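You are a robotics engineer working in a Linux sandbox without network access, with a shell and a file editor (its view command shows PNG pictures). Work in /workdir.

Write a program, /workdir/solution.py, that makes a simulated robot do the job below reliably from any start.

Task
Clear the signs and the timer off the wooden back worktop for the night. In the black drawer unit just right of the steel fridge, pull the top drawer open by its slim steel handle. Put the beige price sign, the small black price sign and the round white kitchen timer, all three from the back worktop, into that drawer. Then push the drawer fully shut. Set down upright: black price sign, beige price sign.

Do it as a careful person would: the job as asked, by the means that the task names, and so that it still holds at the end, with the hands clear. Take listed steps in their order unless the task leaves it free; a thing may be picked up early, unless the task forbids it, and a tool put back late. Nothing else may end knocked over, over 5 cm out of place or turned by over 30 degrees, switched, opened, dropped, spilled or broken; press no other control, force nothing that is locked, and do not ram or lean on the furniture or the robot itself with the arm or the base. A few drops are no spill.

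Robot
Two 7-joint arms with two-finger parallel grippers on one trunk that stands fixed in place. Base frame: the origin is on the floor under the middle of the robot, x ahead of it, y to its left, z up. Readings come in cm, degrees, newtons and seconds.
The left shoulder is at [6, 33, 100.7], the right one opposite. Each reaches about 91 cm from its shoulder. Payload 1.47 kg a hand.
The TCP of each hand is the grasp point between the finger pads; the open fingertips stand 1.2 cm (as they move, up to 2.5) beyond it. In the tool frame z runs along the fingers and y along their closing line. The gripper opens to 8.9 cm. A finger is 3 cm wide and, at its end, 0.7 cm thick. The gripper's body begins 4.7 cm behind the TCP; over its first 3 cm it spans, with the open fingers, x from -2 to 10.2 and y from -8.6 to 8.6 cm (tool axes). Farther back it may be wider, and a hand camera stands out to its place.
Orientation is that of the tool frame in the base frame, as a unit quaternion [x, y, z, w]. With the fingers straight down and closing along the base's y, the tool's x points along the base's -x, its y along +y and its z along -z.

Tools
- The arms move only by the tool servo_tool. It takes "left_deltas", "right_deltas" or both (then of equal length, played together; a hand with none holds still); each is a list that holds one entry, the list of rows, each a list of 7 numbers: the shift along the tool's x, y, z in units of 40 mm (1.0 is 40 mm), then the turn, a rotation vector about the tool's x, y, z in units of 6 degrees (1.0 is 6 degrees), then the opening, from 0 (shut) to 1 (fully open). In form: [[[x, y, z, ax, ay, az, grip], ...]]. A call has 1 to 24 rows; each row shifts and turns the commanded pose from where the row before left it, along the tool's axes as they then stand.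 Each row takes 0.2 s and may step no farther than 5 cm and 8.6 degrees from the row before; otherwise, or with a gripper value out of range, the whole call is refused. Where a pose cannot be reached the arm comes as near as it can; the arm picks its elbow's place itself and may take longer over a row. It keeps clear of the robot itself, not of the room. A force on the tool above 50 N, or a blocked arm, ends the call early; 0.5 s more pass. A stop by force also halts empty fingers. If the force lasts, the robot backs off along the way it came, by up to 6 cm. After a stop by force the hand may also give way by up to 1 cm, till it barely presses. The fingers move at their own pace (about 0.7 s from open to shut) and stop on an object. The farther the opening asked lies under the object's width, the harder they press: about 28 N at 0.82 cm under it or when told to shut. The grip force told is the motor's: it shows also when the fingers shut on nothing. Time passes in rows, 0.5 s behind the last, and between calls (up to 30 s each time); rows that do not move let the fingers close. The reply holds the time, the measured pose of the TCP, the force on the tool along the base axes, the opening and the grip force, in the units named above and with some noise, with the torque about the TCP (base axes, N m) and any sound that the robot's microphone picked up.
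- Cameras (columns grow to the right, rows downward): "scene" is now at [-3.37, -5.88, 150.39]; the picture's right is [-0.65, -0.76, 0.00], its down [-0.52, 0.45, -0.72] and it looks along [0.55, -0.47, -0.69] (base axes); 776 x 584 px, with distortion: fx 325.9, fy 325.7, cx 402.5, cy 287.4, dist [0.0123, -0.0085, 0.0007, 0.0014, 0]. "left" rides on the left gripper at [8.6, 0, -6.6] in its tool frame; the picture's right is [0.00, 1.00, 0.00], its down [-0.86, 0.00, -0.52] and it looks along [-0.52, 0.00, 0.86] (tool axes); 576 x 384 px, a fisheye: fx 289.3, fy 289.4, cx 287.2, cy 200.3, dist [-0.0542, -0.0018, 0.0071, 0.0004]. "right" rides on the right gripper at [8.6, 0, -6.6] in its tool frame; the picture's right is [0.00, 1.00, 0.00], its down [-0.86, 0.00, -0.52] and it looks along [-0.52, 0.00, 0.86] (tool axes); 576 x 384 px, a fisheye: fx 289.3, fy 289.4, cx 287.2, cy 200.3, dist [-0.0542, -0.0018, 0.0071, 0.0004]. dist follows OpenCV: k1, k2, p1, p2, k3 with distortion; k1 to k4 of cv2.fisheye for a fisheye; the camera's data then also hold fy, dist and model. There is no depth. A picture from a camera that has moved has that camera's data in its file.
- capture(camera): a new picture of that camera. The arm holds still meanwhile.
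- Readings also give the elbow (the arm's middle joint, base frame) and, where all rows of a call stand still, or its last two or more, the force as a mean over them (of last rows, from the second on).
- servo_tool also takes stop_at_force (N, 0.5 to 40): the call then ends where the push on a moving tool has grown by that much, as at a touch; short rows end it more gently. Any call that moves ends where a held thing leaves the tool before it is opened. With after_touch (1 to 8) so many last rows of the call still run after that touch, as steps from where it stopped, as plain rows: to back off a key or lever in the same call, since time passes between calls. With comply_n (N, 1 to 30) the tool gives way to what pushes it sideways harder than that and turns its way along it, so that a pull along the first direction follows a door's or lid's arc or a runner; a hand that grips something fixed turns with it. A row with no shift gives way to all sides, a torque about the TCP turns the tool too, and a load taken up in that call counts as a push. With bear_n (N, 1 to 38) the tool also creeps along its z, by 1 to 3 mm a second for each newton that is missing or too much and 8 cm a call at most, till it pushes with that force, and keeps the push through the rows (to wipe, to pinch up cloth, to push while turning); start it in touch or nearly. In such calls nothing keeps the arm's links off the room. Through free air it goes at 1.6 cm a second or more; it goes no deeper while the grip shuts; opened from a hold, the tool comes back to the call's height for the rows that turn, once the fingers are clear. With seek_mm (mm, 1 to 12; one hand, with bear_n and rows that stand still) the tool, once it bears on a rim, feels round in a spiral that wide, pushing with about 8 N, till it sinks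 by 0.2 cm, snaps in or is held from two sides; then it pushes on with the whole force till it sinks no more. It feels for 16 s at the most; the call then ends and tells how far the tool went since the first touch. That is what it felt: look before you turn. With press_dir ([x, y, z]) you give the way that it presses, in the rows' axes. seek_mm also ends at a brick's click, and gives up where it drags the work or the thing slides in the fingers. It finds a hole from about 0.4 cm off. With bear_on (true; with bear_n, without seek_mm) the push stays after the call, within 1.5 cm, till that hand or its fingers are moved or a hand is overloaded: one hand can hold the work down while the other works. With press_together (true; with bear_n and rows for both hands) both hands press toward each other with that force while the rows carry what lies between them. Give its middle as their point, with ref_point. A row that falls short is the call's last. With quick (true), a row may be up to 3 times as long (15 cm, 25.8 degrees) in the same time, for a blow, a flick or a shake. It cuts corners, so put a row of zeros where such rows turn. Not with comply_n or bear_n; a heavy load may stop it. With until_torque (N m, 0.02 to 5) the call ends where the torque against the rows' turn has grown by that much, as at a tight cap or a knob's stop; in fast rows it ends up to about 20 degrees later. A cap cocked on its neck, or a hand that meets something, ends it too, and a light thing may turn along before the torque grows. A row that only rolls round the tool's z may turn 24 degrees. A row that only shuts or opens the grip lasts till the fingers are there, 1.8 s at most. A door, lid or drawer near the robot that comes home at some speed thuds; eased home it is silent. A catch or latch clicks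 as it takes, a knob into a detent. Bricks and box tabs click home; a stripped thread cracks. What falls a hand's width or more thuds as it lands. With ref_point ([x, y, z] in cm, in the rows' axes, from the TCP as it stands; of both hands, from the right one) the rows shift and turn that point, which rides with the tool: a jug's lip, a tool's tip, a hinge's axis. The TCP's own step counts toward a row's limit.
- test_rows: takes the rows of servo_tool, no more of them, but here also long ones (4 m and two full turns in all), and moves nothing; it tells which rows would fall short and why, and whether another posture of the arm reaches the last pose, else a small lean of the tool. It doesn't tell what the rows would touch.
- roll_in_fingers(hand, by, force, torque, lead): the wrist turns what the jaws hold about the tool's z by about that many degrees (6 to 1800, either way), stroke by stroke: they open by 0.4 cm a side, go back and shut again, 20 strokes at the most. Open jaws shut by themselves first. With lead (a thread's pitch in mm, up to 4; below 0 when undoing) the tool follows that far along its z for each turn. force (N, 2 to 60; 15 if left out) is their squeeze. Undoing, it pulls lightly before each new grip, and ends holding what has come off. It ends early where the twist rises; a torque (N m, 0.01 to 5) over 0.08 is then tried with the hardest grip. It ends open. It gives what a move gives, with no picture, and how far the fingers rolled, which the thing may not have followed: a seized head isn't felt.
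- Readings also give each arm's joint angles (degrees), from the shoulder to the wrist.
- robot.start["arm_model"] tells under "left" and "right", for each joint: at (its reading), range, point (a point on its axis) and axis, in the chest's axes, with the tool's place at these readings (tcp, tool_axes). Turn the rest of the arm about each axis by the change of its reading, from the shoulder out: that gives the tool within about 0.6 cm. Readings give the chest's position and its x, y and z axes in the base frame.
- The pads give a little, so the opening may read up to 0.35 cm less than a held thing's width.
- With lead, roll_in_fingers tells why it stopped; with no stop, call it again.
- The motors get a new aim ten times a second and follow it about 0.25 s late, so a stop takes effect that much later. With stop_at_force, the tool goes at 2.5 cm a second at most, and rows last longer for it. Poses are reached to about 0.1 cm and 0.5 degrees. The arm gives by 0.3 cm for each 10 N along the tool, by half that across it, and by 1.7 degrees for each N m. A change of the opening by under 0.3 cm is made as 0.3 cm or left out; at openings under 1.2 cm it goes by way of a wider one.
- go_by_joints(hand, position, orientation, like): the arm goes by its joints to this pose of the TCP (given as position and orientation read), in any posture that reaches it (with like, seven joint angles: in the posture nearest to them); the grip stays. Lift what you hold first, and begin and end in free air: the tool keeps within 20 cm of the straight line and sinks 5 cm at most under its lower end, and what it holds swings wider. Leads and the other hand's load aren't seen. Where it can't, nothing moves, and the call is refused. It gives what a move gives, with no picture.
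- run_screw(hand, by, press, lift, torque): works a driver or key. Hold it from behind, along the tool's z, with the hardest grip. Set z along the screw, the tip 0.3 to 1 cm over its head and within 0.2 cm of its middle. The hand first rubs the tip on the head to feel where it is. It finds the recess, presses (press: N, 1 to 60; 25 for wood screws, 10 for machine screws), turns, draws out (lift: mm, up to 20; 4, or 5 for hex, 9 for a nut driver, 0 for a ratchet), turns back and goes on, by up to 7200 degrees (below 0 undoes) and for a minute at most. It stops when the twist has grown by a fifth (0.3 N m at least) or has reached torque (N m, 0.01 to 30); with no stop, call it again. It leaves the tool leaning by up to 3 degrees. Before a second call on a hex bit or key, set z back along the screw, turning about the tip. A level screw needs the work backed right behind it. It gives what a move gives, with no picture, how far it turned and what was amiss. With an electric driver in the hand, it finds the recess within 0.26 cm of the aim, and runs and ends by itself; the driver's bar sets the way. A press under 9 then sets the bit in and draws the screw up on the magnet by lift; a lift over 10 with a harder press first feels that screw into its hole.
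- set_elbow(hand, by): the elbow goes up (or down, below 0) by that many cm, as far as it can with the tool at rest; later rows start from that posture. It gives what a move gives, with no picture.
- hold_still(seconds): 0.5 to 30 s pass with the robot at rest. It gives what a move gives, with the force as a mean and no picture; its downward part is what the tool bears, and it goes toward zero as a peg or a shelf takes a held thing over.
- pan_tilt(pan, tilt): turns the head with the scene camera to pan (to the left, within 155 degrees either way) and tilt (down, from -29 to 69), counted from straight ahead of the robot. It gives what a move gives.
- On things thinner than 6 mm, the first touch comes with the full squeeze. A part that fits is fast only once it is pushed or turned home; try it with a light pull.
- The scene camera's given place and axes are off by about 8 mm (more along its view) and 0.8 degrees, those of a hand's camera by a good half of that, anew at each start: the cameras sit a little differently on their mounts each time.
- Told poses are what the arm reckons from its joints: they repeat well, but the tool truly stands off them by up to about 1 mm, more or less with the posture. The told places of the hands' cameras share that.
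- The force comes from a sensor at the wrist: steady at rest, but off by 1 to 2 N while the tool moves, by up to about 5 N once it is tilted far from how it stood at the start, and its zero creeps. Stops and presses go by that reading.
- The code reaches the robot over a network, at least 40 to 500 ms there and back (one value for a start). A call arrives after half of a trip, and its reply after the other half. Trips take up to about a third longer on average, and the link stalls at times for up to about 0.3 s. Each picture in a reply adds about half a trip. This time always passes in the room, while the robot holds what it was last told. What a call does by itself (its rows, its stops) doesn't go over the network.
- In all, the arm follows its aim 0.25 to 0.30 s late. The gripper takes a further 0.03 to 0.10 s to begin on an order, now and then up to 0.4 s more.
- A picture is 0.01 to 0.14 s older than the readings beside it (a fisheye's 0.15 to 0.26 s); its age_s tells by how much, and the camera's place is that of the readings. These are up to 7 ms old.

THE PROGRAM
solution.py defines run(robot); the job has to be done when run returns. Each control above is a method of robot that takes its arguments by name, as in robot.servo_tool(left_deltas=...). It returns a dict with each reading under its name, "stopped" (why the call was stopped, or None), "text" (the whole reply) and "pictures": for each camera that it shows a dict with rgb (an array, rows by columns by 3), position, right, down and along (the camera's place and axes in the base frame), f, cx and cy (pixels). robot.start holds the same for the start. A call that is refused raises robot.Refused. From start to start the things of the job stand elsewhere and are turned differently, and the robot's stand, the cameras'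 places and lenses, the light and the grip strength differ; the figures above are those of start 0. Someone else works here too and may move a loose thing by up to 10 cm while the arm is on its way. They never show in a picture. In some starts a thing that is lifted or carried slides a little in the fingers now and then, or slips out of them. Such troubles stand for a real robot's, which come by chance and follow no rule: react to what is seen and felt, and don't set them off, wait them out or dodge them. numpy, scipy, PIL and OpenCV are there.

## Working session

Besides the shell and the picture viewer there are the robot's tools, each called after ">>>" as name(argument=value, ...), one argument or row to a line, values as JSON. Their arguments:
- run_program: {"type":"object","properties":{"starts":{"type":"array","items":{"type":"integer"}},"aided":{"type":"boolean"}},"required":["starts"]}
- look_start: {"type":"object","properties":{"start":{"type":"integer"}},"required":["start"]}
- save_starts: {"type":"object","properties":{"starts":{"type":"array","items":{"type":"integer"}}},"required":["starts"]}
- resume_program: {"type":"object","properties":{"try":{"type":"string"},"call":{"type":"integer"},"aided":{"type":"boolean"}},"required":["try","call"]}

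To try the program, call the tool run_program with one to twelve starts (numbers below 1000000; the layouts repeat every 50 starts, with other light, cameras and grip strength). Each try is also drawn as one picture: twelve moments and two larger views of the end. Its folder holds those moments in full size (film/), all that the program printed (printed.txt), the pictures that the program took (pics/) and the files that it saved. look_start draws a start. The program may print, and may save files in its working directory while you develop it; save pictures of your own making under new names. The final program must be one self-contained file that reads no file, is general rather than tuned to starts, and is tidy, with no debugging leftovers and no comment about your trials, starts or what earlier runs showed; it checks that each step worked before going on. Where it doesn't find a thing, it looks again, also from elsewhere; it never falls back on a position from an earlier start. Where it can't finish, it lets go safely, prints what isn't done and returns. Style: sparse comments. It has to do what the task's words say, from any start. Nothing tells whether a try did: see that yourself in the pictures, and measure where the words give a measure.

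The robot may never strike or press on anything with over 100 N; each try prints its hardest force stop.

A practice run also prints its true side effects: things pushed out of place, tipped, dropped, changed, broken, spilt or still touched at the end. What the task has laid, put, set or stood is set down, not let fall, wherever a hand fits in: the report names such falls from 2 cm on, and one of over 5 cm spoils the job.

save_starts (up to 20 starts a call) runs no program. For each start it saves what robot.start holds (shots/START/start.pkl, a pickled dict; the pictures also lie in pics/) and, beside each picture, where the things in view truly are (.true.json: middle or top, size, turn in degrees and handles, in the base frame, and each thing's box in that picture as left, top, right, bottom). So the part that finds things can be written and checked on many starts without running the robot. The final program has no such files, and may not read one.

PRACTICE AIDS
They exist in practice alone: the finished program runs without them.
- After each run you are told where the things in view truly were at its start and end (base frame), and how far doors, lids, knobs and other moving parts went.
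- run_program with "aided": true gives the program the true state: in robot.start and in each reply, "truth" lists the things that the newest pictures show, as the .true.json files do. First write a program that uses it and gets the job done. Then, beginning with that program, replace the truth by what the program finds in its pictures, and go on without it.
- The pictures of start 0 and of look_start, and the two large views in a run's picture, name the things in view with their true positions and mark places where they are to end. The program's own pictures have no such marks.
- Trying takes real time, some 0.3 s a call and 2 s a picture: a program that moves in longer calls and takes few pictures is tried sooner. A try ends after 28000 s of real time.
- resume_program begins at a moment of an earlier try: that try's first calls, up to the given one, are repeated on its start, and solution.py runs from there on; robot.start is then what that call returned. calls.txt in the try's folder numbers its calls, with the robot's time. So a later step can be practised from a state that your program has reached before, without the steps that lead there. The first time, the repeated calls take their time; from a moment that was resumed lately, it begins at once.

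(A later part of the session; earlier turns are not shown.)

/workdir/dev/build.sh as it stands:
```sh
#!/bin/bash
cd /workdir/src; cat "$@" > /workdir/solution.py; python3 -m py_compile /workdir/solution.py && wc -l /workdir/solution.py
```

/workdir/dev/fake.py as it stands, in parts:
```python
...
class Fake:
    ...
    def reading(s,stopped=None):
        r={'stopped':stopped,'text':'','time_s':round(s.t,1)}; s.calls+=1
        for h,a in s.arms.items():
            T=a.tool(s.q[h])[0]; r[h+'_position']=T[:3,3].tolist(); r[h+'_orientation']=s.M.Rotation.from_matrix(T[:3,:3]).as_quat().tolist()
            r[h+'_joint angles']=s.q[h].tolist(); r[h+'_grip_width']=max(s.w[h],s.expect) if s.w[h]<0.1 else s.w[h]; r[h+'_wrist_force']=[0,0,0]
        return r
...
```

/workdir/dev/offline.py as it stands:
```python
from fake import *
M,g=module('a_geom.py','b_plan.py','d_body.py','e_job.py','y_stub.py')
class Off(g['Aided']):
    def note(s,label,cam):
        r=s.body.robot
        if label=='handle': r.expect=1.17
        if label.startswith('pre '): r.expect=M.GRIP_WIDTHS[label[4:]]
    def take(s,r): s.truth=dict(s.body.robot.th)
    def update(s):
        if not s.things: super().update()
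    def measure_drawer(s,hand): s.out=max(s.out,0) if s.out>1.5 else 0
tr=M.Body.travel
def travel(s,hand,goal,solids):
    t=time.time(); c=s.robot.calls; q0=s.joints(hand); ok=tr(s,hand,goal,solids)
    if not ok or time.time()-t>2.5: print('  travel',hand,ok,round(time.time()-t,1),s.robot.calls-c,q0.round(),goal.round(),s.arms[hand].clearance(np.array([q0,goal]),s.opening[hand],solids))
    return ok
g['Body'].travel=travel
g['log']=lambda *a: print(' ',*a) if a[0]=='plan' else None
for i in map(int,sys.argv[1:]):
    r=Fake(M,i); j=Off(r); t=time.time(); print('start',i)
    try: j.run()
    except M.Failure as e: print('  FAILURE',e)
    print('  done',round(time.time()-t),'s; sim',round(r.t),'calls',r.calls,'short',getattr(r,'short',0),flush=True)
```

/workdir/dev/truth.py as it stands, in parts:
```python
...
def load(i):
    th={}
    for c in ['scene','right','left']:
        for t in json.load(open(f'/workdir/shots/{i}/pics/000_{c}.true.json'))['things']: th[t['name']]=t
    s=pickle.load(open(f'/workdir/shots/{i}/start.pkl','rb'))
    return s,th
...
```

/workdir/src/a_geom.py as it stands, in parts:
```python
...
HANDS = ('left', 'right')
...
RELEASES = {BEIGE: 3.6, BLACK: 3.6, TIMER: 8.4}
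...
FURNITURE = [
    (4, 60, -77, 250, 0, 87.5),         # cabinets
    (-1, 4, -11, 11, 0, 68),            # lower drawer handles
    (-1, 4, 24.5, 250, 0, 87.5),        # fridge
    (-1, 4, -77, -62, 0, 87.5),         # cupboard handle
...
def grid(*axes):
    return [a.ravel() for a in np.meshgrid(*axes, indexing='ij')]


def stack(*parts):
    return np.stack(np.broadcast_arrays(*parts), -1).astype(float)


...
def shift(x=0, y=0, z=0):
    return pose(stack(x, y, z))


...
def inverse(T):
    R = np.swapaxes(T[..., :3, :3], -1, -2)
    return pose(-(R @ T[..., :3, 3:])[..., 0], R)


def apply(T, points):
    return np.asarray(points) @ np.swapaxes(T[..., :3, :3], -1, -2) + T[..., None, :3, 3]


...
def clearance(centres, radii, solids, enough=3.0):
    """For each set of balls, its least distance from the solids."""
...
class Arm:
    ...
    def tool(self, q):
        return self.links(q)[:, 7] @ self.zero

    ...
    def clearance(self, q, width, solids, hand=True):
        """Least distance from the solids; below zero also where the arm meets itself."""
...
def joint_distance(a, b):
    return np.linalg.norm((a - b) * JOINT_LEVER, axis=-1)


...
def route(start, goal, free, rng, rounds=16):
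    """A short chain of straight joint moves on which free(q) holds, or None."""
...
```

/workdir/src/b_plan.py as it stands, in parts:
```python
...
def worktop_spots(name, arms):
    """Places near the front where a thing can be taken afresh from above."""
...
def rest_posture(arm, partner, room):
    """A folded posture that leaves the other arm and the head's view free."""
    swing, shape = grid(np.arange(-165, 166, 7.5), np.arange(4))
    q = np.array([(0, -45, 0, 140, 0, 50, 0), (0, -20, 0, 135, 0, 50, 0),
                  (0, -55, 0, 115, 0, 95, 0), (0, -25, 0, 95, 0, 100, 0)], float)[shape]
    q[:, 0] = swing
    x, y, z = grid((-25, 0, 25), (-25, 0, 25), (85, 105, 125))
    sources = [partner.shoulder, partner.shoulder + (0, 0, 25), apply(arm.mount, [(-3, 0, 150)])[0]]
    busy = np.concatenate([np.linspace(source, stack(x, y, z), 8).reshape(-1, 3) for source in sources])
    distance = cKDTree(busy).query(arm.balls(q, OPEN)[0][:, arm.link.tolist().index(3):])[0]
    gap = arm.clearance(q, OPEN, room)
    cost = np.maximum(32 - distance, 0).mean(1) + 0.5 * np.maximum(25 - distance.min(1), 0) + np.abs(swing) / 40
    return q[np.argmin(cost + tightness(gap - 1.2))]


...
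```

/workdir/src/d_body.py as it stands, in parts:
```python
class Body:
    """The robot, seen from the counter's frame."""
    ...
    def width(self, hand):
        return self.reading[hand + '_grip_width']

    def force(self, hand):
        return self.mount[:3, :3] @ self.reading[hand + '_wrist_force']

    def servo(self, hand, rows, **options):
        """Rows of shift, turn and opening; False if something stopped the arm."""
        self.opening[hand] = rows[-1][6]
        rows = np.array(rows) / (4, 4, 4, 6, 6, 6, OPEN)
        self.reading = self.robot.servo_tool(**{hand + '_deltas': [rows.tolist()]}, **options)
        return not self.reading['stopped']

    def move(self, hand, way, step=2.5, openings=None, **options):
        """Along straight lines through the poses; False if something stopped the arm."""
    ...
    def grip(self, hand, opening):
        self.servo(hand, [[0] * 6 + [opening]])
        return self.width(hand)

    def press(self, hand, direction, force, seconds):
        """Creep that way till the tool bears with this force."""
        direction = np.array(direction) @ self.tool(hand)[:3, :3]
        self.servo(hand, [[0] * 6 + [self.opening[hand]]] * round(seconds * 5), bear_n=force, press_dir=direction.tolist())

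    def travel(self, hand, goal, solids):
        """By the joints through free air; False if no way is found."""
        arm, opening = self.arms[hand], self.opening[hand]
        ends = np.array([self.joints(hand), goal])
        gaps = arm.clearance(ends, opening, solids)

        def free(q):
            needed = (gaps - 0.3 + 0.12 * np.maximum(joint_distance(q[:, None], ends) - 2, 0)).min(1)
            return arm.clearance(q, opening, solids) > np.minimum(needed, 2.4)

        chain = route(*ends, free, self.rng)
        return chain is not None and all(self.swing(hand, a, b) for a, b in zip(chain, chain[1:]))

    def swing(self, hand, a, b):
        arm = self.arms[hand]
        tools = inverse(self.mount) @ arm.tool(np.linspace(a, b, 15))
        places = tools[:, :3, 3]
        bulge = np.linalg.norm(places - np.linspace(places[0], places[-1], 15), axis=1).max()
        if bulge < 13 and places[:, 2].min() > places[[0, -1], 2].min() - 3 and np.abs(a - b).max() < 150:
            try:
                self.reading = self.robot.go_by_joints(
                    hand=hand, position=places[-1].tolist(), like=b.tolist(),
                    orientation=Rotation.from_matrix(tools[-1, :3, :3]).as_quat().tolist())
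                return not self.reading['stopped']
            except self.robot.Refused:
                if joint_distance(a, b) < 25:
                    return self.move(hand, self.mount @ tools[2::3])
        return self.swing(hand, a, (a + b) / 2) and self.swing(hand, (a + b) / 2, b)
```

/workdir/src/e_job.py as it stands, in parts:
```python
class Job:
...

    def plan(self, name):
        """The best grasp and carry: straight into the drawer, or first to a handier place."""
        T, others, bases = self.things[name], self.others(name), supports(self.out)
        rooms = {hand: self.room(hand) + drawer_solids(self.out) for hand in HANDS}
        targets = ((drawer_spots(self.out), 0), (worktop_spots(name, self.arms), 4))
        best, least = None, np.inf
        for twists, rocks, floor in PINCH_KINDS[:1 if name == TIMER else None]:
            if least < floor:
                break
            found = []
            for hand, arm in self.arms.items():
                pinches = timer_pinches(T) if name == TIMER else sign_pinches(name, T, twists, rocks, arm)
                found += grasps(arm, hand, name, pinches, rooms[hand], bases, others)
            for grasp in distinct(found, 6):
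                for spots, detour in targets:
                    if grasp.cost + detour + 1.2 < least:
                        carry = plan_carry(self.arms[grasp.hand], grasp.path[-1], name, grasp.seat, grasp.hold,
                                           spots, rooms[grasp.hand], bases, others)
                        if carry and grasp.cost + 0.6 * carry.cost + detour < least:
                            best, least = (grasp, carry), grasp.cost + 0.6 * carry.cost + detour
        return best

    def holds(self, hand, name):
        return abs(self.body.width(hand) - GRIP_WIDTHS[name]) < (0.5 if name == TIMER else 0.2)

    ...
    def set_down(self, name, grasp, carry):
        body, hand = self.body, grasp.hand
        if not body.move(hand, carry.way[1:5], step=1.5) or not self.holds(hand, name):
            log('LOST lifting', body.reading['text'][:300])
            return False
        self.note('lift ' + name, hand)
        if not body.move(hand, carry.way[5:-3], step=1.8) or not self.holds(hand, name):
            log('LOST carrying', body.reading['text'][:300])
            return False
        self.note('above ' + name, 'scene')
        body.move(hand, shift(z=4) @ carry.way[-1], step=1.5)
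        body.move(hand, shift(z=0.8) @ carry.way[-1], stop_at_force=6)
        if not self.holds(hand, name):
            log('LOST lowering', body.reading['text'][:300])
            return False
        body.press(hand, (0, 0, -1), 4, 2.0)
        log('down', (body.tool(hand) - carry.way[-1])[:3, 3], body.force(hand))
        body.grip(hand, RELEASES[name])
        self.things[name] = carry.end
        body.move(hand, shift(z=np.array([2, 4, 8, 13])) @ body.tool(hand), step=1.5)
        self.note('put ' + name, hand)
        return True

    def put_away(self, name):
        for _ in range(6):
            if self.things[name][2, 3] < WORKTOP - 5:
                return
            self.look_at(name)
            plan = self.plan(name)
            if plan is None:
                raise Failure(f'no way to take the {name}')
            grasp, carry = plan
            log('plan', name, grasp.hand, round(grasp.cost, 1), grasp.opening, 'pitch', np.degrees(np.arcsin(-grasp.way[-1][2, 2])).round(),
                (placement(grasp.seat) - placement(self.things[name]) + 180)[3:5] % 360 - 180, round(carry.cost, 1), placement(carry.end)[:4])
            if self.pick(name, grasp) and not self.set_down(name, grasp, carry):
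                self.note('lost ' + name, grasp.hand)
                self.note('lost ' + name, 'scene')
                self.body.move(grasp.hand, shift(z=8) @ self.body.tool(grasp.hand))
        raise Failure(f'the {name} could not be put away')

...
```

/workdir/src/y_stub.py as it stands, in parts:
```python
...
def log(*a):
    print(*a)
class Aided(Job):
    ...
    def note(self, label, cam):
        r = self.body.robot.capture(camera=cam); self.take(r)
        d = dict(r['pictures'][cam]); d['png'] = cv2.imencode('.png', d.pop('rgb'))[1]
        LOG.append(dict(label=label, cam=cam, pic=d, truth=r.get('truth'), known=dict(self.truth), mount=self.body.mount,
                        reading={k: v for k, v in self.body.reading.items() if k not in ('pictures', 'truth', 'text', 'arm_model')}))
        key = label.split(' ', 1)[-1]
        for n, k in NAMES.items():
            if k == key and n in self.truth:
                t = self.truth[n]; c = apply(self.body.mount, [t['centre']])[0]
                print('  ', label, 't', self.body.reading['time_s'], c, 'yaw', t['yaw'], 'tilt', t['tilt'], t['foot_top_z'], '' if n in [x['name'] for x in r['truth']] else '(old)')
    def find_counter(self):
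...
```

```bash
cd /workdir; python3 - <<'E'
p='/workdir/src/b_plan.py'; s=open(p).read()
old=s[s.index("    swing, shape = grid(np.arange(-165"):s.index("    x, y, z = grid((-25, 0, 25)")]
new='''    swing, lean, bend, wrist = grid(np.arange(-90, 91, 15), (-75, -50, -25), (95, 120, 145), (45, 90))
    q = stack(swing, lean, 0, bend, 0, wrist, 0)
'''
s=s.replace(old,new).replace("np.abs(swing) / 40\n","np.abs(swing) / 25\n")
open(p,'w').write(s)
p='/workdir/src/d_body.py'; s=open(p).read()
old=s[s.index("        def free(q):"):s.index("    def swing(")]
new='''        def free(q):
            needed = (gaps - 0.3 + 0.05 * margin * joint_distance(q[:, None], ends)).min(1)
            return arm.clearance(q, opening, solids) > np.minimum(needed, margin)

        for margin in (2.4, 1.0, 0.2):
            chain = route(*ends, free, self.rng)
            if chain:
                return all(self.swing(hand, a, b) for a, b in zip(chain, chain[1:]))
        return False

'''
s=s.replace(old,new)
open(p,'w').write(s)
E
cat > dev/all.sh <<'E'
export OMP_NUM_THREADS=1 OPENBLAS_NUM_THREADS=1; (python3 dev/offline.py $(seq 0 14) > /tmp/o1.txt 2>&1 &  python3 dev/offline.py $(seq 15 29) > /tmp/o2.txt 2>&1; wait); cat /tmp/o1.txt /tmp/o2.txt | grep -v "^  plan" | cut -c1-190 | paste -sd' ' | sed 's/start/\nstart/g; s/  */ /g'
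E
bash dev/all.sh; grep -A9 "start 28" /tmp/o2.txt
```

```text
start 0 done 11 s; sim 175 calls 95 short 0 
start 1 done 12 s; sim 186 calls 101 short 0 
start 2 done 6 s; sim 189 calls 100 short 0 
start 3 done 8 s; sim 187 calls 101 short 0 
start 4 done 9 s; sim 182 calls 101 short 0 
start 5 done 15 s; sim 181 calls 97 short 0 
start 6 done 11 s; sim 172 calls 93 short 0 
start 7 done 15 s; sim 206 calls 112 short 0 
start 8 done 8 s; sim 199 calls 108 short 0 
start 9 done 7 s; sim 159 calls 87 short 0 
start 10 done 7 s; sim 186 calls 101 short 0 
start 11 done 8 s; sim 175 calls 94 short 0 
start 12 done 11 s; sim 182 calls 99 short 0 
start 13 done 12 s; sim 176 calls 95 short 0 
start 14 done 9 s; sim 181 calls 99 short 0 
start 15 done 7 s; sim 173 calls 95 short 0 
start 16 done 8 s; sim 177 calls 97 short 0 
start 17 done 11 s; sim 208 calls 113 short 0 
start 18 done 11 s; sim 184 calls 100 short 0 
start 19 travel right True 2.9 5 [ -0. -75. -0. 95. 0. 45. -0.] [ 63. 38. 23. 114. -57. 103. -107.] [3. 0.7] done 10 s; sim 177 calls 96 short 0 
start 20 done 6 s; sim 170 calls 94 short 0 
start 21 done 7 s; sim 170 calls 95 short 0 
start 22 done 7 s; sim 202 calls 110 short 0 
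start 23 travel right True 2.8 4 [ 27. 33. 79. 125. -55. 91. -130.] [ 0. -75. 0. 95. 0. 45. 0.] [0.9 3. ] done 17 s; sim 215 calls 115 short 0 
start 24 done 9 s; sim 191 calls 103 short 0 
start 25 done 7 s; sim 172 calls 95 short 0 
start 26 done 15 s; sim 191 calls 102 short 0 
start 27 done 14 s; sim 193 calls 103 short 0 
start 28 FAILURE the timer could not be put away done 15 s; sim 320 calls 180 short 0 
start 29 done 8 s; sim 186 calls 103 short 0
start 28
  plan beige sign right 1.4 4.6 pitch 62.0 [0. 0.] 2.2 [ -3.1  -2.5  76.8 105. ]
  plan black sign right 0.7 4.6 pitch 73.0 [0. 0.] 4.6 [ -7.1  12.5  76.8 135. ]
  plan timer right 1.3 8.9 pitch 90.0 [0. 0.] 0.1 [  6.5 -15.   91.   -0. ]
  plan timer right 1.3 8.9 pitch 90.0 [0. 0.] 0.0 [  6.5 -15.   91.   -0. ]
  plan timer right 1.3 8.9 pitch 90.0 [0. 0.] 0.0 [  6.5 -15.   91.   -0. ]
  plan timer right 1.3 8.9 pitch 90.0 [0. 0.] 0.0 [  6.5 -15.   91.   -0. ]
  plan timer right 1.3 8.9 pitch 90.0 [0. 0.] 0.0 [  6.5 -15.   91.   -0. ]
  plan timer right 1.3 8.9 pitch 90.0 [0. 0.] 0.0 [  6.5 -15.   91.   -0. ]
  FAILURE the timer could not be put away
```

```bash
cd /workdir; python3 - <<'E'
p='/workdir/src/e_job.py'; s=open(p).read()
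s=s.replace("def plan(self, name):","def plan(self, name, detour):").replace("(worktop_spots(name, self.arms), 4))","(worktop_spots(name, self.arms), detour))")
s=s.replace("for spots, detour in targets:","for spots, extra in targets:").replace("grasp.cost + detour + 1.2","grasp.cost + extra + 1.2").replace("0.6 * carry.cost + detour","0.6 * carry.cost + extra")
s=s.replace("        for _ in range(6):\n            if self.things[name][2, 3]","        for attempt in range(6):\n            if self.things[name][2, 3]").replace("self.plan(name)","self.plan(name, 5 + 10 * attempt)")
open(p,'w').write(s)
E
OMP_NUM_THREADS=1 python3 dev/offline.py 28; dev/build.sh a_geom.py b_plan.py d_body.py e_job.py y_stub.py
```

```text
start 28
  plan beige sign right 1.4 4.6 pitch 62.0 [0. 0.] 2.2 [ -3.1  -2.5  76.8 105. ]
  plan black sign right 0.7 4.6 pitch 73.0 [0. 0.] 4.6 [ -7.1  12.5  76.8 135. ]
  plan timer right 1.3 8.9 pitch 90.0 [0. 0.] 0.1 [  6.5 -15.   91.   -0. ]
  plan timer right 1.3 8.9 pitch 90.0 [0. 0.] 0.0 [  6.5 -15.   91.   -0. ]
  plan timer right 1.3 8.9 pitch 90.0 [0. 0.] 0.0 [  6.5 -15.   91.   -0. ]
  plan timer right 1.3 8.9 pitch 90.0 [0. 0.] 0.0 [  6.5 -15.   91.   -0. ]
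  plan timer right 1.3 8.9 pitch 90.0 [0. 0.] 0.0 [  6.5 -15.   91.   -0. ]
  plan timer right 1.3 8.9 pitch 90.0 [0. 0.] 0.0 [  6.5 -15.   91.   -0. ]
  FAILURE the timer could not be put away
  done 13 s; sim 320 calls 180 short 0
1000 /workdir/solution.py
```

>>> run_program(
  starts=[4],
  aided=true,
)

```text
start 4: the program ran to its end; ended at 241 s after 133 calls; force stops 0; side effects: none; picture: runs/009_start4/film.png
truly, at the start (base frame, cm): top right back counter drawer middle [73.5, 14.0, 78.8], slid to 3.0 (shut 0.0, open 47.5); kitchen timer middle [62.9, -19.0, 92.7], turned 125.0 degrees; price sign middle [72.9, 3.1, 93.9], turned -32.0 degrees; beige price sign middle [57.9, -4.1, 95.0], turned -100.0 degrees; oven door middle [55.1, -41.0, 122.9], turned to 0.0 degrees (shut 0.0, open 88.0); dial middle [62.9, -19.0, 95.8], turned to 0.0 degrees (shut 0.0, open 355.0); mug middle [67.0, 17.8, 95.7], turned -70.0 degrees; milk jug middle [65.0, 29.8, 96.0], turned -90.0 degrees
truly, at the end (base frame, cm): top right back counter drawer middle [76.5, 14.0, 78.8], slid to 0.0 (shut 0.0, open 47.5); kitchen timer middle [75.9, 11.8, 78.5], turned 136.0 degrees
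truly, parts that move: top right back counter drawer slides from 0 (shut) to 475 (open) mm: 30 at the start, -0 to 286.5 on the way, 0 at the end; oven door turns from 0 (shut) to 88 (open) degrees: 0 at the start, 0 to 0 on the way, 0 at the end; dial turns from 0 (shut) to 355 (open) degrees: 0 at the start, 0 to 0 on the way, 0 at the end; right espresso machine steam knob turns from 0 (shut) to 90 (open) degrees: 0 at the start, 0 to 0 on the way, 0 at the end; oven time dial turns from 0 (shut) to 180 (open) degrees: 0 at the start, 0 to 0 on the way, 0 at the end; oven power switch turns from -9 (shut) to 9 (open) degrees: 9 at the start, 9 to 9 on the way, 9 at the end; second right back counter drawer slides from 0 (shut) to 475 (open) mm: 0 at the start, 0 to 0 on the way, 0 at the end; third right back counter drawer slides from 0 (shut) to 475 (open) mm: 0 at the start, 0 to 0 on the way, 0 at the end
stroke [ 5.3  1.3 -0.8] 1.17
drawer felt 28.59 true 28.64
   look beige sign t 64.1 [  5.9 -18.1  95. ] yaw -100.0 tilt 0 [91.0, 99.1] 
plan beige sign left 0.9 4.6 pitch 62.0 [0. 0.] 0.9 [ -13.1   12.5   76.8 -135. ]
   pre beige sign t 70.3 [  5.9 -18.1  95. ] yaw -100.0 tilt 0 [91.0, 99.1] 
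   near beige sign t 72.0 [  5.9 -18.1  95. ] yaw -100.0 tilt 0 [91.0, 99.1] 
pinch 0.31 [-0.1 -0.2  0.4]
   pinch beige sign t 76.3 [  5.9 -18.1  95. ] yaw -99.0 tilt 0 [91.0, 99.1] 
   lift beige sign t 78.2 [  5.9 -18.3  96.8] yaw -100.0 tilt 0 [92.7, 100.8] 
   above beige sign t 86.7 [-11.8  11.2  92.4] yaw -136.0 tilt 3 [88.0, 96.7] 
down [ 0.  -0.   1.7] [-0.9 -0.3  2.5]
   put beige sign t 97.6 [-12.   11.3  80.8] yaw -135.0 tilt 0 [76.7, 84.8] 
   look black sign t 103.0 [ 20.9 -10.9  93.9] yaw -32.0 tilt 0 [91.0, 96.7] 
plan black sign left 0.8 4.6 pitch 62.0 [0. 0.] 2.2 [ -9.1 -12.5  76.8 -15. ]
   pre black sign t 107.8 [ 20.9 -10.9  93.9] yaw -32.0 tilt 0 [91.0, 96.7] 
   near black sign t 109.5 [ 20.9 -10.9  93.9] yaw -32.0 tilt 0 [91.0, 96.7] 
pinch 0.27 [-0.4 -0.2  0. ]
   pinch black sign t 113.8 [ 20.8 -11.1  94. ] yaw -32.0 tilt 4 [91.0, 96.9] 
   lift black sign t 115.7 [ 21.  -11.2  95.7] yaw -32.0 tilt 4 [92.8, 98.7] 
   above black sign t 122.8 [ -8.4 -12.   90.1] yaw -15.0 tilt 4 [87.1, 93.0] 
down [ 0.1 -0.   1.7] [-0.3  0.2  4.7]
   put black sign t 134.4 [ -8.3 -11.8  79.6] yaw -15.0 tilt 0 [76.7, 82.5] 
   look timer t 136.6 [ 10.9 -33.   92.7] yaw 125.0 tilt 0 [91.0, 94.4] 
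plan timer right 2.4 8.9 pitch 60.0 [0. 0.] 2.0 [ -7.1  -5.   76.8 135. ]
   pre timer t 154.2 [ 10.9 -33.   92.7] yaw 125.0 tilt 0 [91.0, 94.4] 
   near timer t 155.9 [ 10.9 -33.   92.7] yaw 125.0 tilt 0 [91.0, 94.4] 
pinch 6.16 [-0.9 -0.5  0.2]
   pinch timer t 160.7 [ 10.9 -33.   92.7] yaw 125.0 tilt 0 [91.0, 94.5] 
   lift timer t 162.6 [ 10.9 -33.   94.5] yaw 126.0 tilt 0 [92.8, 96.3] 
   above timer t 171.1 [-7.1 -5.  90.5] yaw 135.0 tilt 1 [88.7, 92.2] 
down [0.1 0.6 4.9] [-3.4 -1.1  1.5]
   put timer t 181.4 [-4.8 -2.2 78.5] yaw 136.0 tilt 0 [76.7, 80.2] 
stroke [-3.   2.  -2.3] 1.17
drawer felt 5.1 true 5.13
stroke [ 3.5  0.9 -2. ] 1.13
home [-14.   -7.4   3.9] 1.17
drawer felt -0.03 true 0.0
time 240.5 real 260
```

```bash
cd /workdir; sed -n 44,125p runs/009_start4/calls.txt | cut -c1-200 | paste -sd';' ; python3 - <<'E'
import pickle,numpy as np
L=pickle.load(open('/workdir/runs/009_start4/log.pkl','rb'))
print([l['label'] for l in L])
E
```

```text
44 78.2 s servo_tool;45 78.3 s capture;46 82.6 s servo_tool;47 86.7 s servo_tool;48 86.8 s capture;49 88.8 s servo_tool;50 90.8 s servo_tool;51 93.5 s servo_tool;52 94.7 s servo_tool;53 97.6 s servo_tool;54 97.7 s capture;55 100.3 s go_by_joints;56 103.0 s go_by_joints;57 103.1 s capture;58 105.9 s go_by_joints;59 107.0 s servo_tool;60 107.8 s servo_tool;61 107.9 s capture;62 109.5 s servo_tool;63 109.6 s capture;64 112.5 s servo_tool;65 113.8 s servo_tool;66 113.9 s capture;67 115.7 s servo_tool;68 115.8 s capture;69 119.5 s servo_tool;70 122.8 s servo_tool;71 122.9 s capture;72 124.8 s servo_tool;73 126.8 s servo_tool;74 129.5 s servo_tool;75 130.8 s servo_tool;76 134.4 s servo_tool;77 134.6 s capture;78 136.6 s go_by_joints;79 136.7 s capture;80 142.0 s go_by_joints;81 145.4 s go_by_joints;82 147.7 s go_by_joints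;83 149.8 s go_by_joints;84 151.3 s go_by_joints;85 153.3 s servo_tool;86 154.2 s servo_tool;87 154.3 s capture;88 155.9 s servo_tool;89 156.0 s capture;90 158.9 s servo_tool;91 160.7 s servo_tool;92 160.8 s capture;93 162.6 s servo_tool;94 162.7 s capture;95 167.1 s servo_tool;96 171.1 s servo_tool;97 171.2 s capture;98 173.2 s servo_tool;99 174.4 s servo_tool;100 177.1 s servo_tool;101 178.6 s servo_tool;102 181.4 s servo_tool;103 181.5 s capture;104 185.4 s go_by_joints;105 185.5 s capture;106 188.0 s go_by_joints;107 188.2 s capture;108 192.3 s go_by_joints;109 194.5 s go_by_joints;110 195.8 s servo_tool;111 196.6 s servo_tool;112 196.8 s capture;113 201.1 s servo_tool;114 203.2 s servo_tool;115 208.5 s servo_tool;116 210.3 s servo_tool;117 211.8 s servo_tool;118 211.9 s capture;119 213.9 s go_by_joints;120 214.7 s servo_tool;121 215.6 s servo_tool;122 215.7 s capture;123 219.3 s servo_tool;124 220.6 s servo_tool;125 225.8 s servo_tool
['scene', 'survey', 'survey', 'survey', 'survey', 'survey', 'handle', 'let go', 'look beige sign', 'pre beige sign', 'near beige sign', 'pinch beige sign', 'lift beige sign', 'above beige sign', 'put beige sign', 'look black sign', 'pre black sign', 'near black sign', 'pinch black sign', 'lift black sign', 'above black sign', 'put black sign', 'look timer', 'pre timer', 'near timer', 'pinch timer', 'lift timer', 'above timer', 'put timer', 'drawer', 'drawer', 'handle', 'let go', 'handle', 'let go', 'end']
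```

View /workdir/runs/009_start4/film.png

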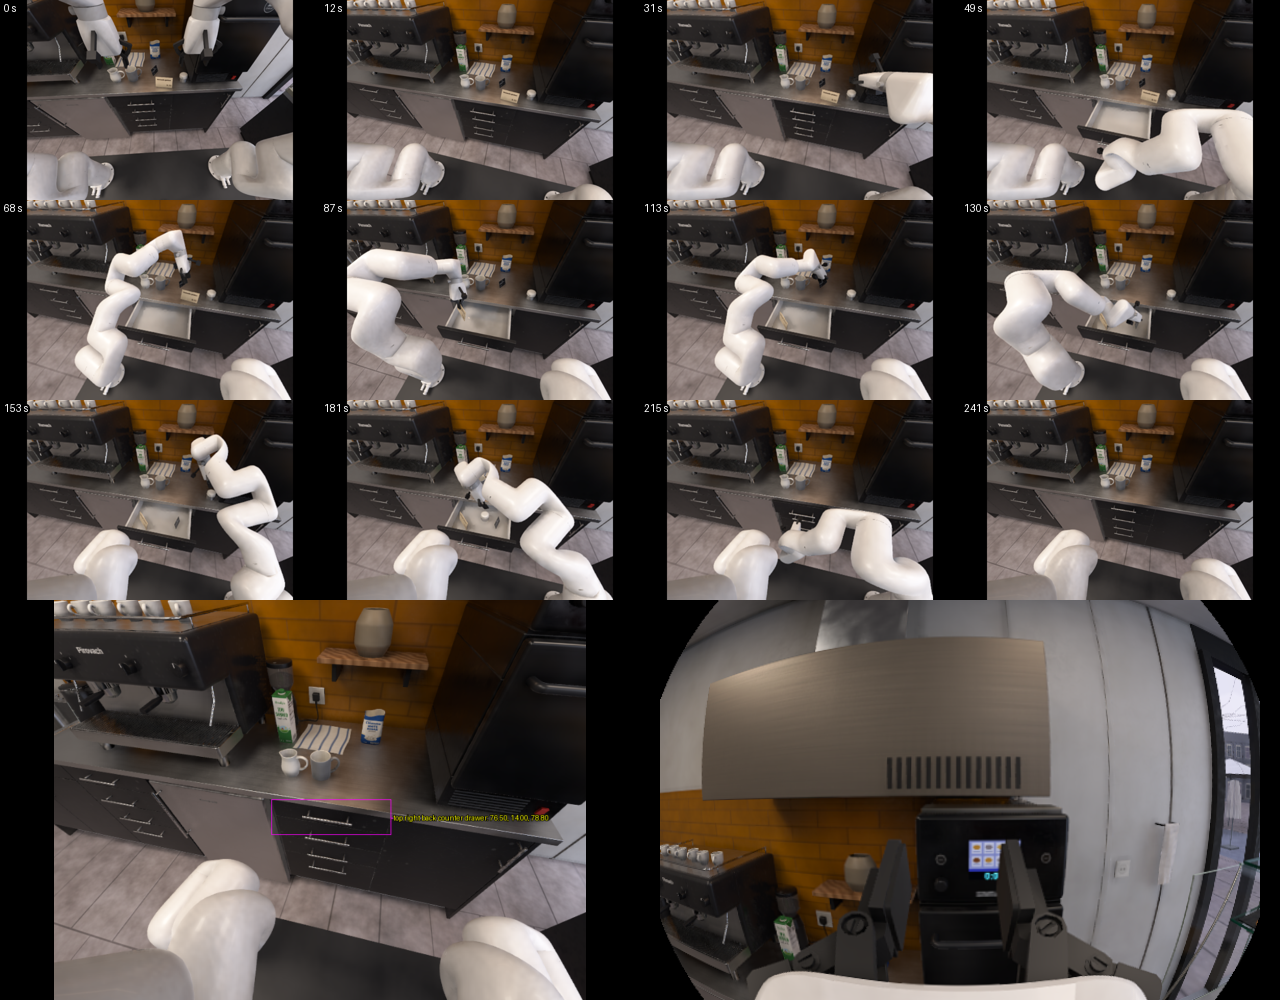

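```bash
cd /workdir; cat > src/x_exp.py <<'E'

import pickle
np.set_printoptions(precision=2, suppress=True, linewidth=220)
def run(robot):
    st = dict(robot.start); st.update({k: v for k, v in pickle.load(open('/workdir/shots/4/start.pkl', 'rb')).items() if k in ('arm_model', 'chest position', 'chest axes')})
    b = Body.__new__(Body); b.robot, b.reading, b.mount, b.opening = robot, robot.start, np.eye(4), {'left': 0, 'right': 0}
    h = 'right' if robot.start['right_grip_width'] < 7 and robot.start['right_grip_width'] > 5 else 'left'
    T0 = b.tool(h)
    def say(l): print(l, b.reading['time_s'], (b.tool(h) - T0)[:3, 3], b.force(h), b.reading[h + '_torque'], b.width(h), b.reading['stopped'], '|', b.reading['text'][-160:].replace('\n', ' ') if 0 else '')
    say('start'); print(b.reading[h+'_joint angles'])
    for z in (-1, -2, -3, -3.5, -3.8, -4.0, -4.2, -4.4):
        b.move(h, shift(z=z) @ T0, step=0.5); say('to %.1f' % z)
        if b.force(h)[2] > 8: break
    b.move(h, shift(z=-3.2) @ T0); say('up')
    for k in range(3):
        b.press(h, (0, 0, -1), 4, 1.5); say('press')
    print(b.reading['text'])
E
dev/build.sh a_geom.py b_plan.py d_body.py x_exp.py
```

```text
736 /workdir/solution.py
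```

>>> resume_program(
  try="009_start4",
  call=49,
  aided=true,
)

```text
start 4: the program ran to its end; ended at 100 s after 7 calls; force stops 0; side effects: tea time sign is still touched; picture: runs/010_start4/film.png
truly, at the start (base frame, cm): top right back counter drawer middle [73.5, 14.0, 78.8], slid to 3.0 (shut 0.0, open 47.5); kitchen timer middle [62.9, -19.0, 92.7], turned 125.0 degrees; price sign middle [72.9, 3.1, 93.9], turned -32.0 degrees; beige price sign middle [57.9, -4.1, 95.0], turned -100.0 degrees; oven door middle [55.1, -41.0, 122.9], turned to 0.0 degrees (shut 0.0, open 88.0); dial middle [62.9, -19.0, 95.8], turned to 0.0 degrees (shut 0.0, open 355.0); mug middle [67.0, 17.8, 95.7], turned -70.0 degrees; milk jug middle [65.0, 29.8, 96.0], turned -90.0 degrees
truly, at the end (base frame, cm): top right back counter drawer middle [48.1, 14.0, 78.8], slid to 28.41 (shut 0.0, open 47.5); kitchen timer middle [62.9, -19.0, 92.7], turned 125.0 degrees; top right back counter drawer inside top [54.7, 14.0, 76.8], turned -90.0 degrees; price sign middle [72.9, 3.1, 93.9], turned -32.0 degrees; beige price sign middle [39.8, 25.3, 80.8], turned -135.0 degrees; milk jug middle [65.0, 29.8, 96.0], turned -90.0 degrees; mug middle [67.0, 17.8, 95.7], turned -70.0 degrees; second right back counter drawer middle [76.5, 14.0, 64.2], slid to 0.0 (shut 0.0, open 47.5)
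truly, parts that move: top right back counter drawer slides from 0 (shut) to 475 (open) mm: 30 at the start, 30 to 286.4 on the way, 284.1 at the end; oven door turns from 0 (shut) to 88 (open) degrees: 0 at the start, 0 to 0 on the way, 0 at the end; dial turns from 0 (shut) to 355 (open) degrees: 0 at the start, 0 to 0 on the way, 0 at the end; right espresso machine steam knob turns from 0 (shut) to 90 (open) degrees: 0 at the start, 0 to 0 on the way, 0 at the end; oven power switch turns from -9 (shut) to 9 (open) degrees: 9 at the start, 9 to 9 on the way, 9 at the end; second right back counter drawer slides from 0 (shut) to 475 (open) mm: 0 at the start, 0 to 0 on the way, 0 at the end; third right back counter drawer slides from 0 (shut) to 475 (open) mm: 0 at the start, 0 to 0 on the way, 0 at the end
start 88.8 [0. 0. 0.] [-0.4 -0.2  0. ] [0.03, -0.07, 0.0] 0.27 None | 
[-0.3, 6.7, 2.7, 124.7, 10.9, 74.3, -135.5]
to -1.0 89.8 [-0.05 -0.09 -1.04] [-0.5 -0.3 -0.2] [0.05, -0.08, 0.01] 0.27 None | 
to -2.0 90.9 [ 0.02  0.02 -1.95] [-1.2 -0.7  2.9] [0.07, 0.0, -0.02] 0.27 None | 
to -3.0 92.2 [ 0.28 -0.01 -1.98] [-6.2 -1.3 27.1] [0.06, 0.29, -0.02] 0.31 None | 
up 93.0 [ 0.41  0.13 -2.71] [-1.7  1.3 33.1] [0.09, 0.4, -0.1] 0.27 None | 
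press 95.3 [-0.13  0.01 -2.72] [ 0.1 -0.1  3.2] [0.24, -0.18, -0.05] 0.27 None | 
press 97.6 [-0.14  0.01 -2.72] [-0.5 -1.   3.6] [0.16, -0.11, -0.02] 0.27 None | 
press 99.8 [-0.15  0.01 -2.72] [-0.4 -1.1  3.7] [0.16, -0.11, -0.02] 0.27 None | 
time_s: 99.8
left_position: [41.45, 27.35, 84.44]
left_orientation: [-0.39, 0.889, 0.009, -0.237]
left_wrist_force: [-0.4, -1.1, 3.7]
left_mean force: [-0.22, -0.86, 3.51]
left_torque: [0.16, -0.11, -0.02]
left_grip_width: 0.27
left_gripper_force: 21.7
left_joint angles: [-0.3, 9.1, 2.9, 126.7, 11.0, 69.9, -136.1]
left_elbow: [15.78, 32.82, 128.81]
right_position: [2.72, -33.08, 165.49]
right_orientation: [0.538, 0.0, 0.843, 0.0]
right_wrist_force: [-0.9, -0.4, -2.7]
right_mean force: [-0.99, -0.39, -2.91]
right_torque: [0.06, -0.3, 0.0]
right_grip_width: 4.06
right_gripper_force: 0.0
right_joint angles: [-79.4, -51.4, -33.8, 89.4, 97.7, 97.7, -37.7]
right_elbow: [-0.59, -13.69, 122.4]
left joints allow a turn about the tool's z of: [40.0, -310.0]
chest position: [0.01, 0.01, 100.7]
chest axes: [[1.0, 0.0, 0.0], [0.0, 1.0, 0.0], [0.0, 0.0, 1.0]]
head pan, tilt: [13.0, 45.2]
```

>>> resume_program(
  try="009_start4",
  call=98,
  aided=true,
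)

```text
start 4: the program ran to its end; ended at 184 s after 5 calls; force stops 1, the hardest at 58 N; side effects: timer/top is still touched; picture: runs/011_start4/film.png
truly, at the start (base frame, cm): top right back counter drawer middle [73.5, 14.0, 78.8], slid to 3.0 (shut 0.0, open 47.5); kitchen timer middle [62.9, -19.0, 92.7], turned 125.0 degrees; price sign middle [72.9, 3.1, 93.9], turned -32.0 degrees; beige price sign middle [57.9, -4.1, 95.0], turned -100.0 degrees; oven door middle [55.1, -41.0, 122.9], turned to 0.0 degrees (shut 0.0, open 88.0); dial middle [62.9, -19.0, 95.8], turned to 0.0 degrees (shut 0.0, open 355.0); mug middle [67.0, 17.8, 95.7], turned -70.0 degrees; milk jug middle [65.0, 29.8, 96.0], turned -90.0 degrees
truly, at the end (base frame, cm): top right back counter drawer middle [47.9, 14.0, 78.8], slid to 28.65 (shut 0.0, open 47.5); kitchen timer middle [45.8, 9.0, 81.1], turned 143.0 degrees; top right back counter drawer inside top [54.5, 14.0, 76.8], turned -90.0 degrees; price sign middle [43.4, 2.6, 79.6], turned -15.0 degrees; beige price sign middle [39.9, 25.0, 80.8], turned -135.0 degrees; dial middle [45.4, 8.7, 84.1], turned to 0.3 degrees (shut 0.0, open 355.0); mug middle [67.0, 17.8, 95.7], turned -70.0 degrees; milk jug middle [65.0, 29.8, 96.0], turned -90.0 degrees
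truly, parts that move: top right back counter drawer slides from 0 (shut) to 475 (open) mm: 30 at the start, 30 to 286.5 on the way, 286.5 at the end; oven door turns from 0 (shut) to 88 (open) degrees: 0 at the start, 0 to 0 on the way, 0 at the end; dial turns from 0 (shut) to 355 (open) degrees: 0 at the start, 0 to 0.3 on the way, 0.3 at the end; second right back counter drawer slides from 0 (shut) to 475 (open) mm: 0 at the start, 0 to 0 on the way, 0 at the end; oven time dial turns from 0 (shut) to 180 (open) degrees: 0 at the start, 0 to 0 on the way, 0 at the end; oven stop key slides from 0 (shut) to 2 (open) mm: -0 at the start, -0 to -0 on the way, -0 at the end; oven start key slides from 0 (shut) to 2 (open) mm: -0 at the start, -0 to -0 on the way, -0 at the end; oven power switch turns from -9 (shut) to 9 (open) degrees: 9 at the start, 9 to 9 on the way, 9 at the end
start 174.6 [0. 0. 0.] [-10.1  -8.5  20.9] [1.2, -2.01, -0.16] 6.16 None | 
[71.8, 46.1, -25.0, 71.8, -3.8, 83.2, -41.4]
to -1.0 175.6 [-0.08  0.26 -0.46] [-12.4  -9.   28.9] [1.52, -2.67, -0.14] 6.16 None | 
up 176.7 [ 0.17  0.74 -0.6 ] [ 0.1  0.  -0.2] [0.11, 0.06, 0.01] 6.16 stopped in row 2 (right hand): the force on the tool passed its limit at 58 N (the readings are from after the stop); the commanded pose is now the measured one | 
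press 179.0 [ 0.06  0.68 -0.92] [-3.8 -1.5  3.9] [0.3, -0.57, 0.06] 6.16 None | 
press 181.3 [ 0.06  0.68 -0.92] [-3.8 -1.6  4.1] [0.33, -0.58, 0.05] 6.16 None | 
press 183.6 [ 0.06  0.68 -0.92] [-3.7 -1.5  4.1] [0.31, -0.57, 0.05] 6.16 None | 
time_s: 183.6
left_position: [2.67, 33.09, 165.5]
left_orientation: [0.537, 0.0, 0.844, 0.002]
left_wrist_force: [-1.3, -0.7, -1.4]
left_mean force: [-1.24, -0.64, -1.33]
left_torque: [-0.03, -0.11, 0.09]
left_grip_width: 3.59
left_gripper_force: 0.0
left_joint angles: [-79.4, -51.4, -33.7, 89.6, 97.9, 97.6, -37.6]
left_elbow: [-0.6, 13.69, 122.42]
right_position: [45.07, 10.62, 85.54]
right_orientation: [0.674, 0.702, -0.097, 0.207]
right_wrist_force: [-3.7, -1.5, 4.1]
right_mean force: [-3.72, -1.59, 3.93]
right_torque: [0.31, -0.57, 0.05]
right_grip_width: 6.16
right_gripper_force: 25.0
right_joint angles: [73.7, 43.7, -25.3, 77.7, -5.3, 75.9, -37.8]
right_elbow: [14.8, -10.89, 118.61]
right joints allow a turn about the tool's z of: [240.0, -150.0]
chest position: [-0.01, -0.02, 100.7]
chest axes: [[1.0, 0.0, 0.0002], [0.0, 1.0, 0.0001], [-0.0002, -0.0001, 1.0]]
head pan, tilt: [13.0, 45.2]
stops so far: 1, the hardest at 58 N
```

```bash
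cd /workdir; python3 - <<'E'
p='/workdir/src/a_geom.py'; s=open(p).read()
s=s.replace("    (4, 60, -77, 250, 0, 87.5),         # cabinets\n","    (4, 60, -77, 250, 0, 87.5),         # cabinets\n    (0, 60, -77, 250, 87.5, 88.5),      # worktop's overhang\n")
open(p,'w').write(s)
p='/workdir/src/d_body.py'; s=open(p).read()
old=s[s.index("    def press("):s.index("    def travel(")]
new='''    def press(self, hand, direction, force, seconds, zero=np.zeros(3)):
        """Creep that way till the tool bears with this force over the sensor's zero; gives the push."""
        rows = [[0] * 6 + [self.opening[hand]]] * round(seconds * 5)
        self.servo(hand, rows, bear_n=force + max(-float(zero @ direction), 0),
                   press_dir=(np.array(direction) @ self.tool(hand)[:3, :3]).tolist())
        return (zero - self.force(hand)) @ direction

'''
s=s.replace(old,new); open(p,'w').write(s)
p='/workdir/src/e_job.py'; s=open(p).read()
old=s[s.index("        if not body.move(hand, carry.way[5:-3]"):s.index("        body.grip(hand, RELEASES[name])")]
new='''        if not body.move(hand, carry.way[5:-4], step=1.8) or not self.holds(hand, name):
            log('LOST carrying', body.reading['stopped'], body.reading['text'][-200:])
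            return False
        self.note('above ' + name, 'scene')
        zero = body.force(hand)
        drop = (body.tool(hand) - carry.way[-1])[2, 3]
        if drop > 3.5:
            body.move(hand, shift(z=3) @ carry.way[-1], stop_at_force=5)
            log('lowered', (body.tool(hand) - carry.way[-1])[:3, 3], body.force(hand) - zero, zero, body.reading['stopped'])
        for _ in range(3):
            if not self.holds(hand, name):
                log('LOST lowering', body.reading['stopped'], body.reading['text'][-200:])
                return False
            if body.press(hand, (0, 0, -1), 4, 3.0, zero) > 2:
                break
        log('down', (body.tool(hand) - carry.way[-1])[:3, 3], body.force(hand) - zero)
'''
s=s.replace(old,new).replace("log('LOST lifting', body.reading['text'][:300])","log('LOST lifting', body.reading['stopped'], body.reading['text'][-200:])")
open(p,'w').write(s)
p='/workdir/src/y_stub.py'; s=open(p).read()
s=s.replace("print('  ', label, 't', self.body.reading['time_s'], c,","h = min(HANDS, key=lambda h: np.linalg.norm(self.body.tool(h)[:3, 3] - c))\n                print('  ', label, 't', self.body.reading['time_s'], c, 'in hand', apply(inverse(self.body.tool(h)), [c])[0],")
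open(p,'w').write(s)
E
dev/build.sh a_geom.py b_plan.py d_body.py e_job.py y_stub.py; bash dev/all.sh | grep -v "^start [0-9]* done"
```

```text
1009 /workdir/solution.py

start 22 FAILURE the timer could not be put away done 13 s; sim 322 calls 159 short 0 
start 23 travel right True 3.3 4 [ 27. 33. 79. 125. -55. 91. -130.] [ 0. -75. 0. 95. 0. 45. 0.] [0.9 3. ] done 18 s; sim 238 calls 118 short 0 
start 28 FAILURE the timer could not be put away done 17 s; sim 370 calls 182 short 0 
```

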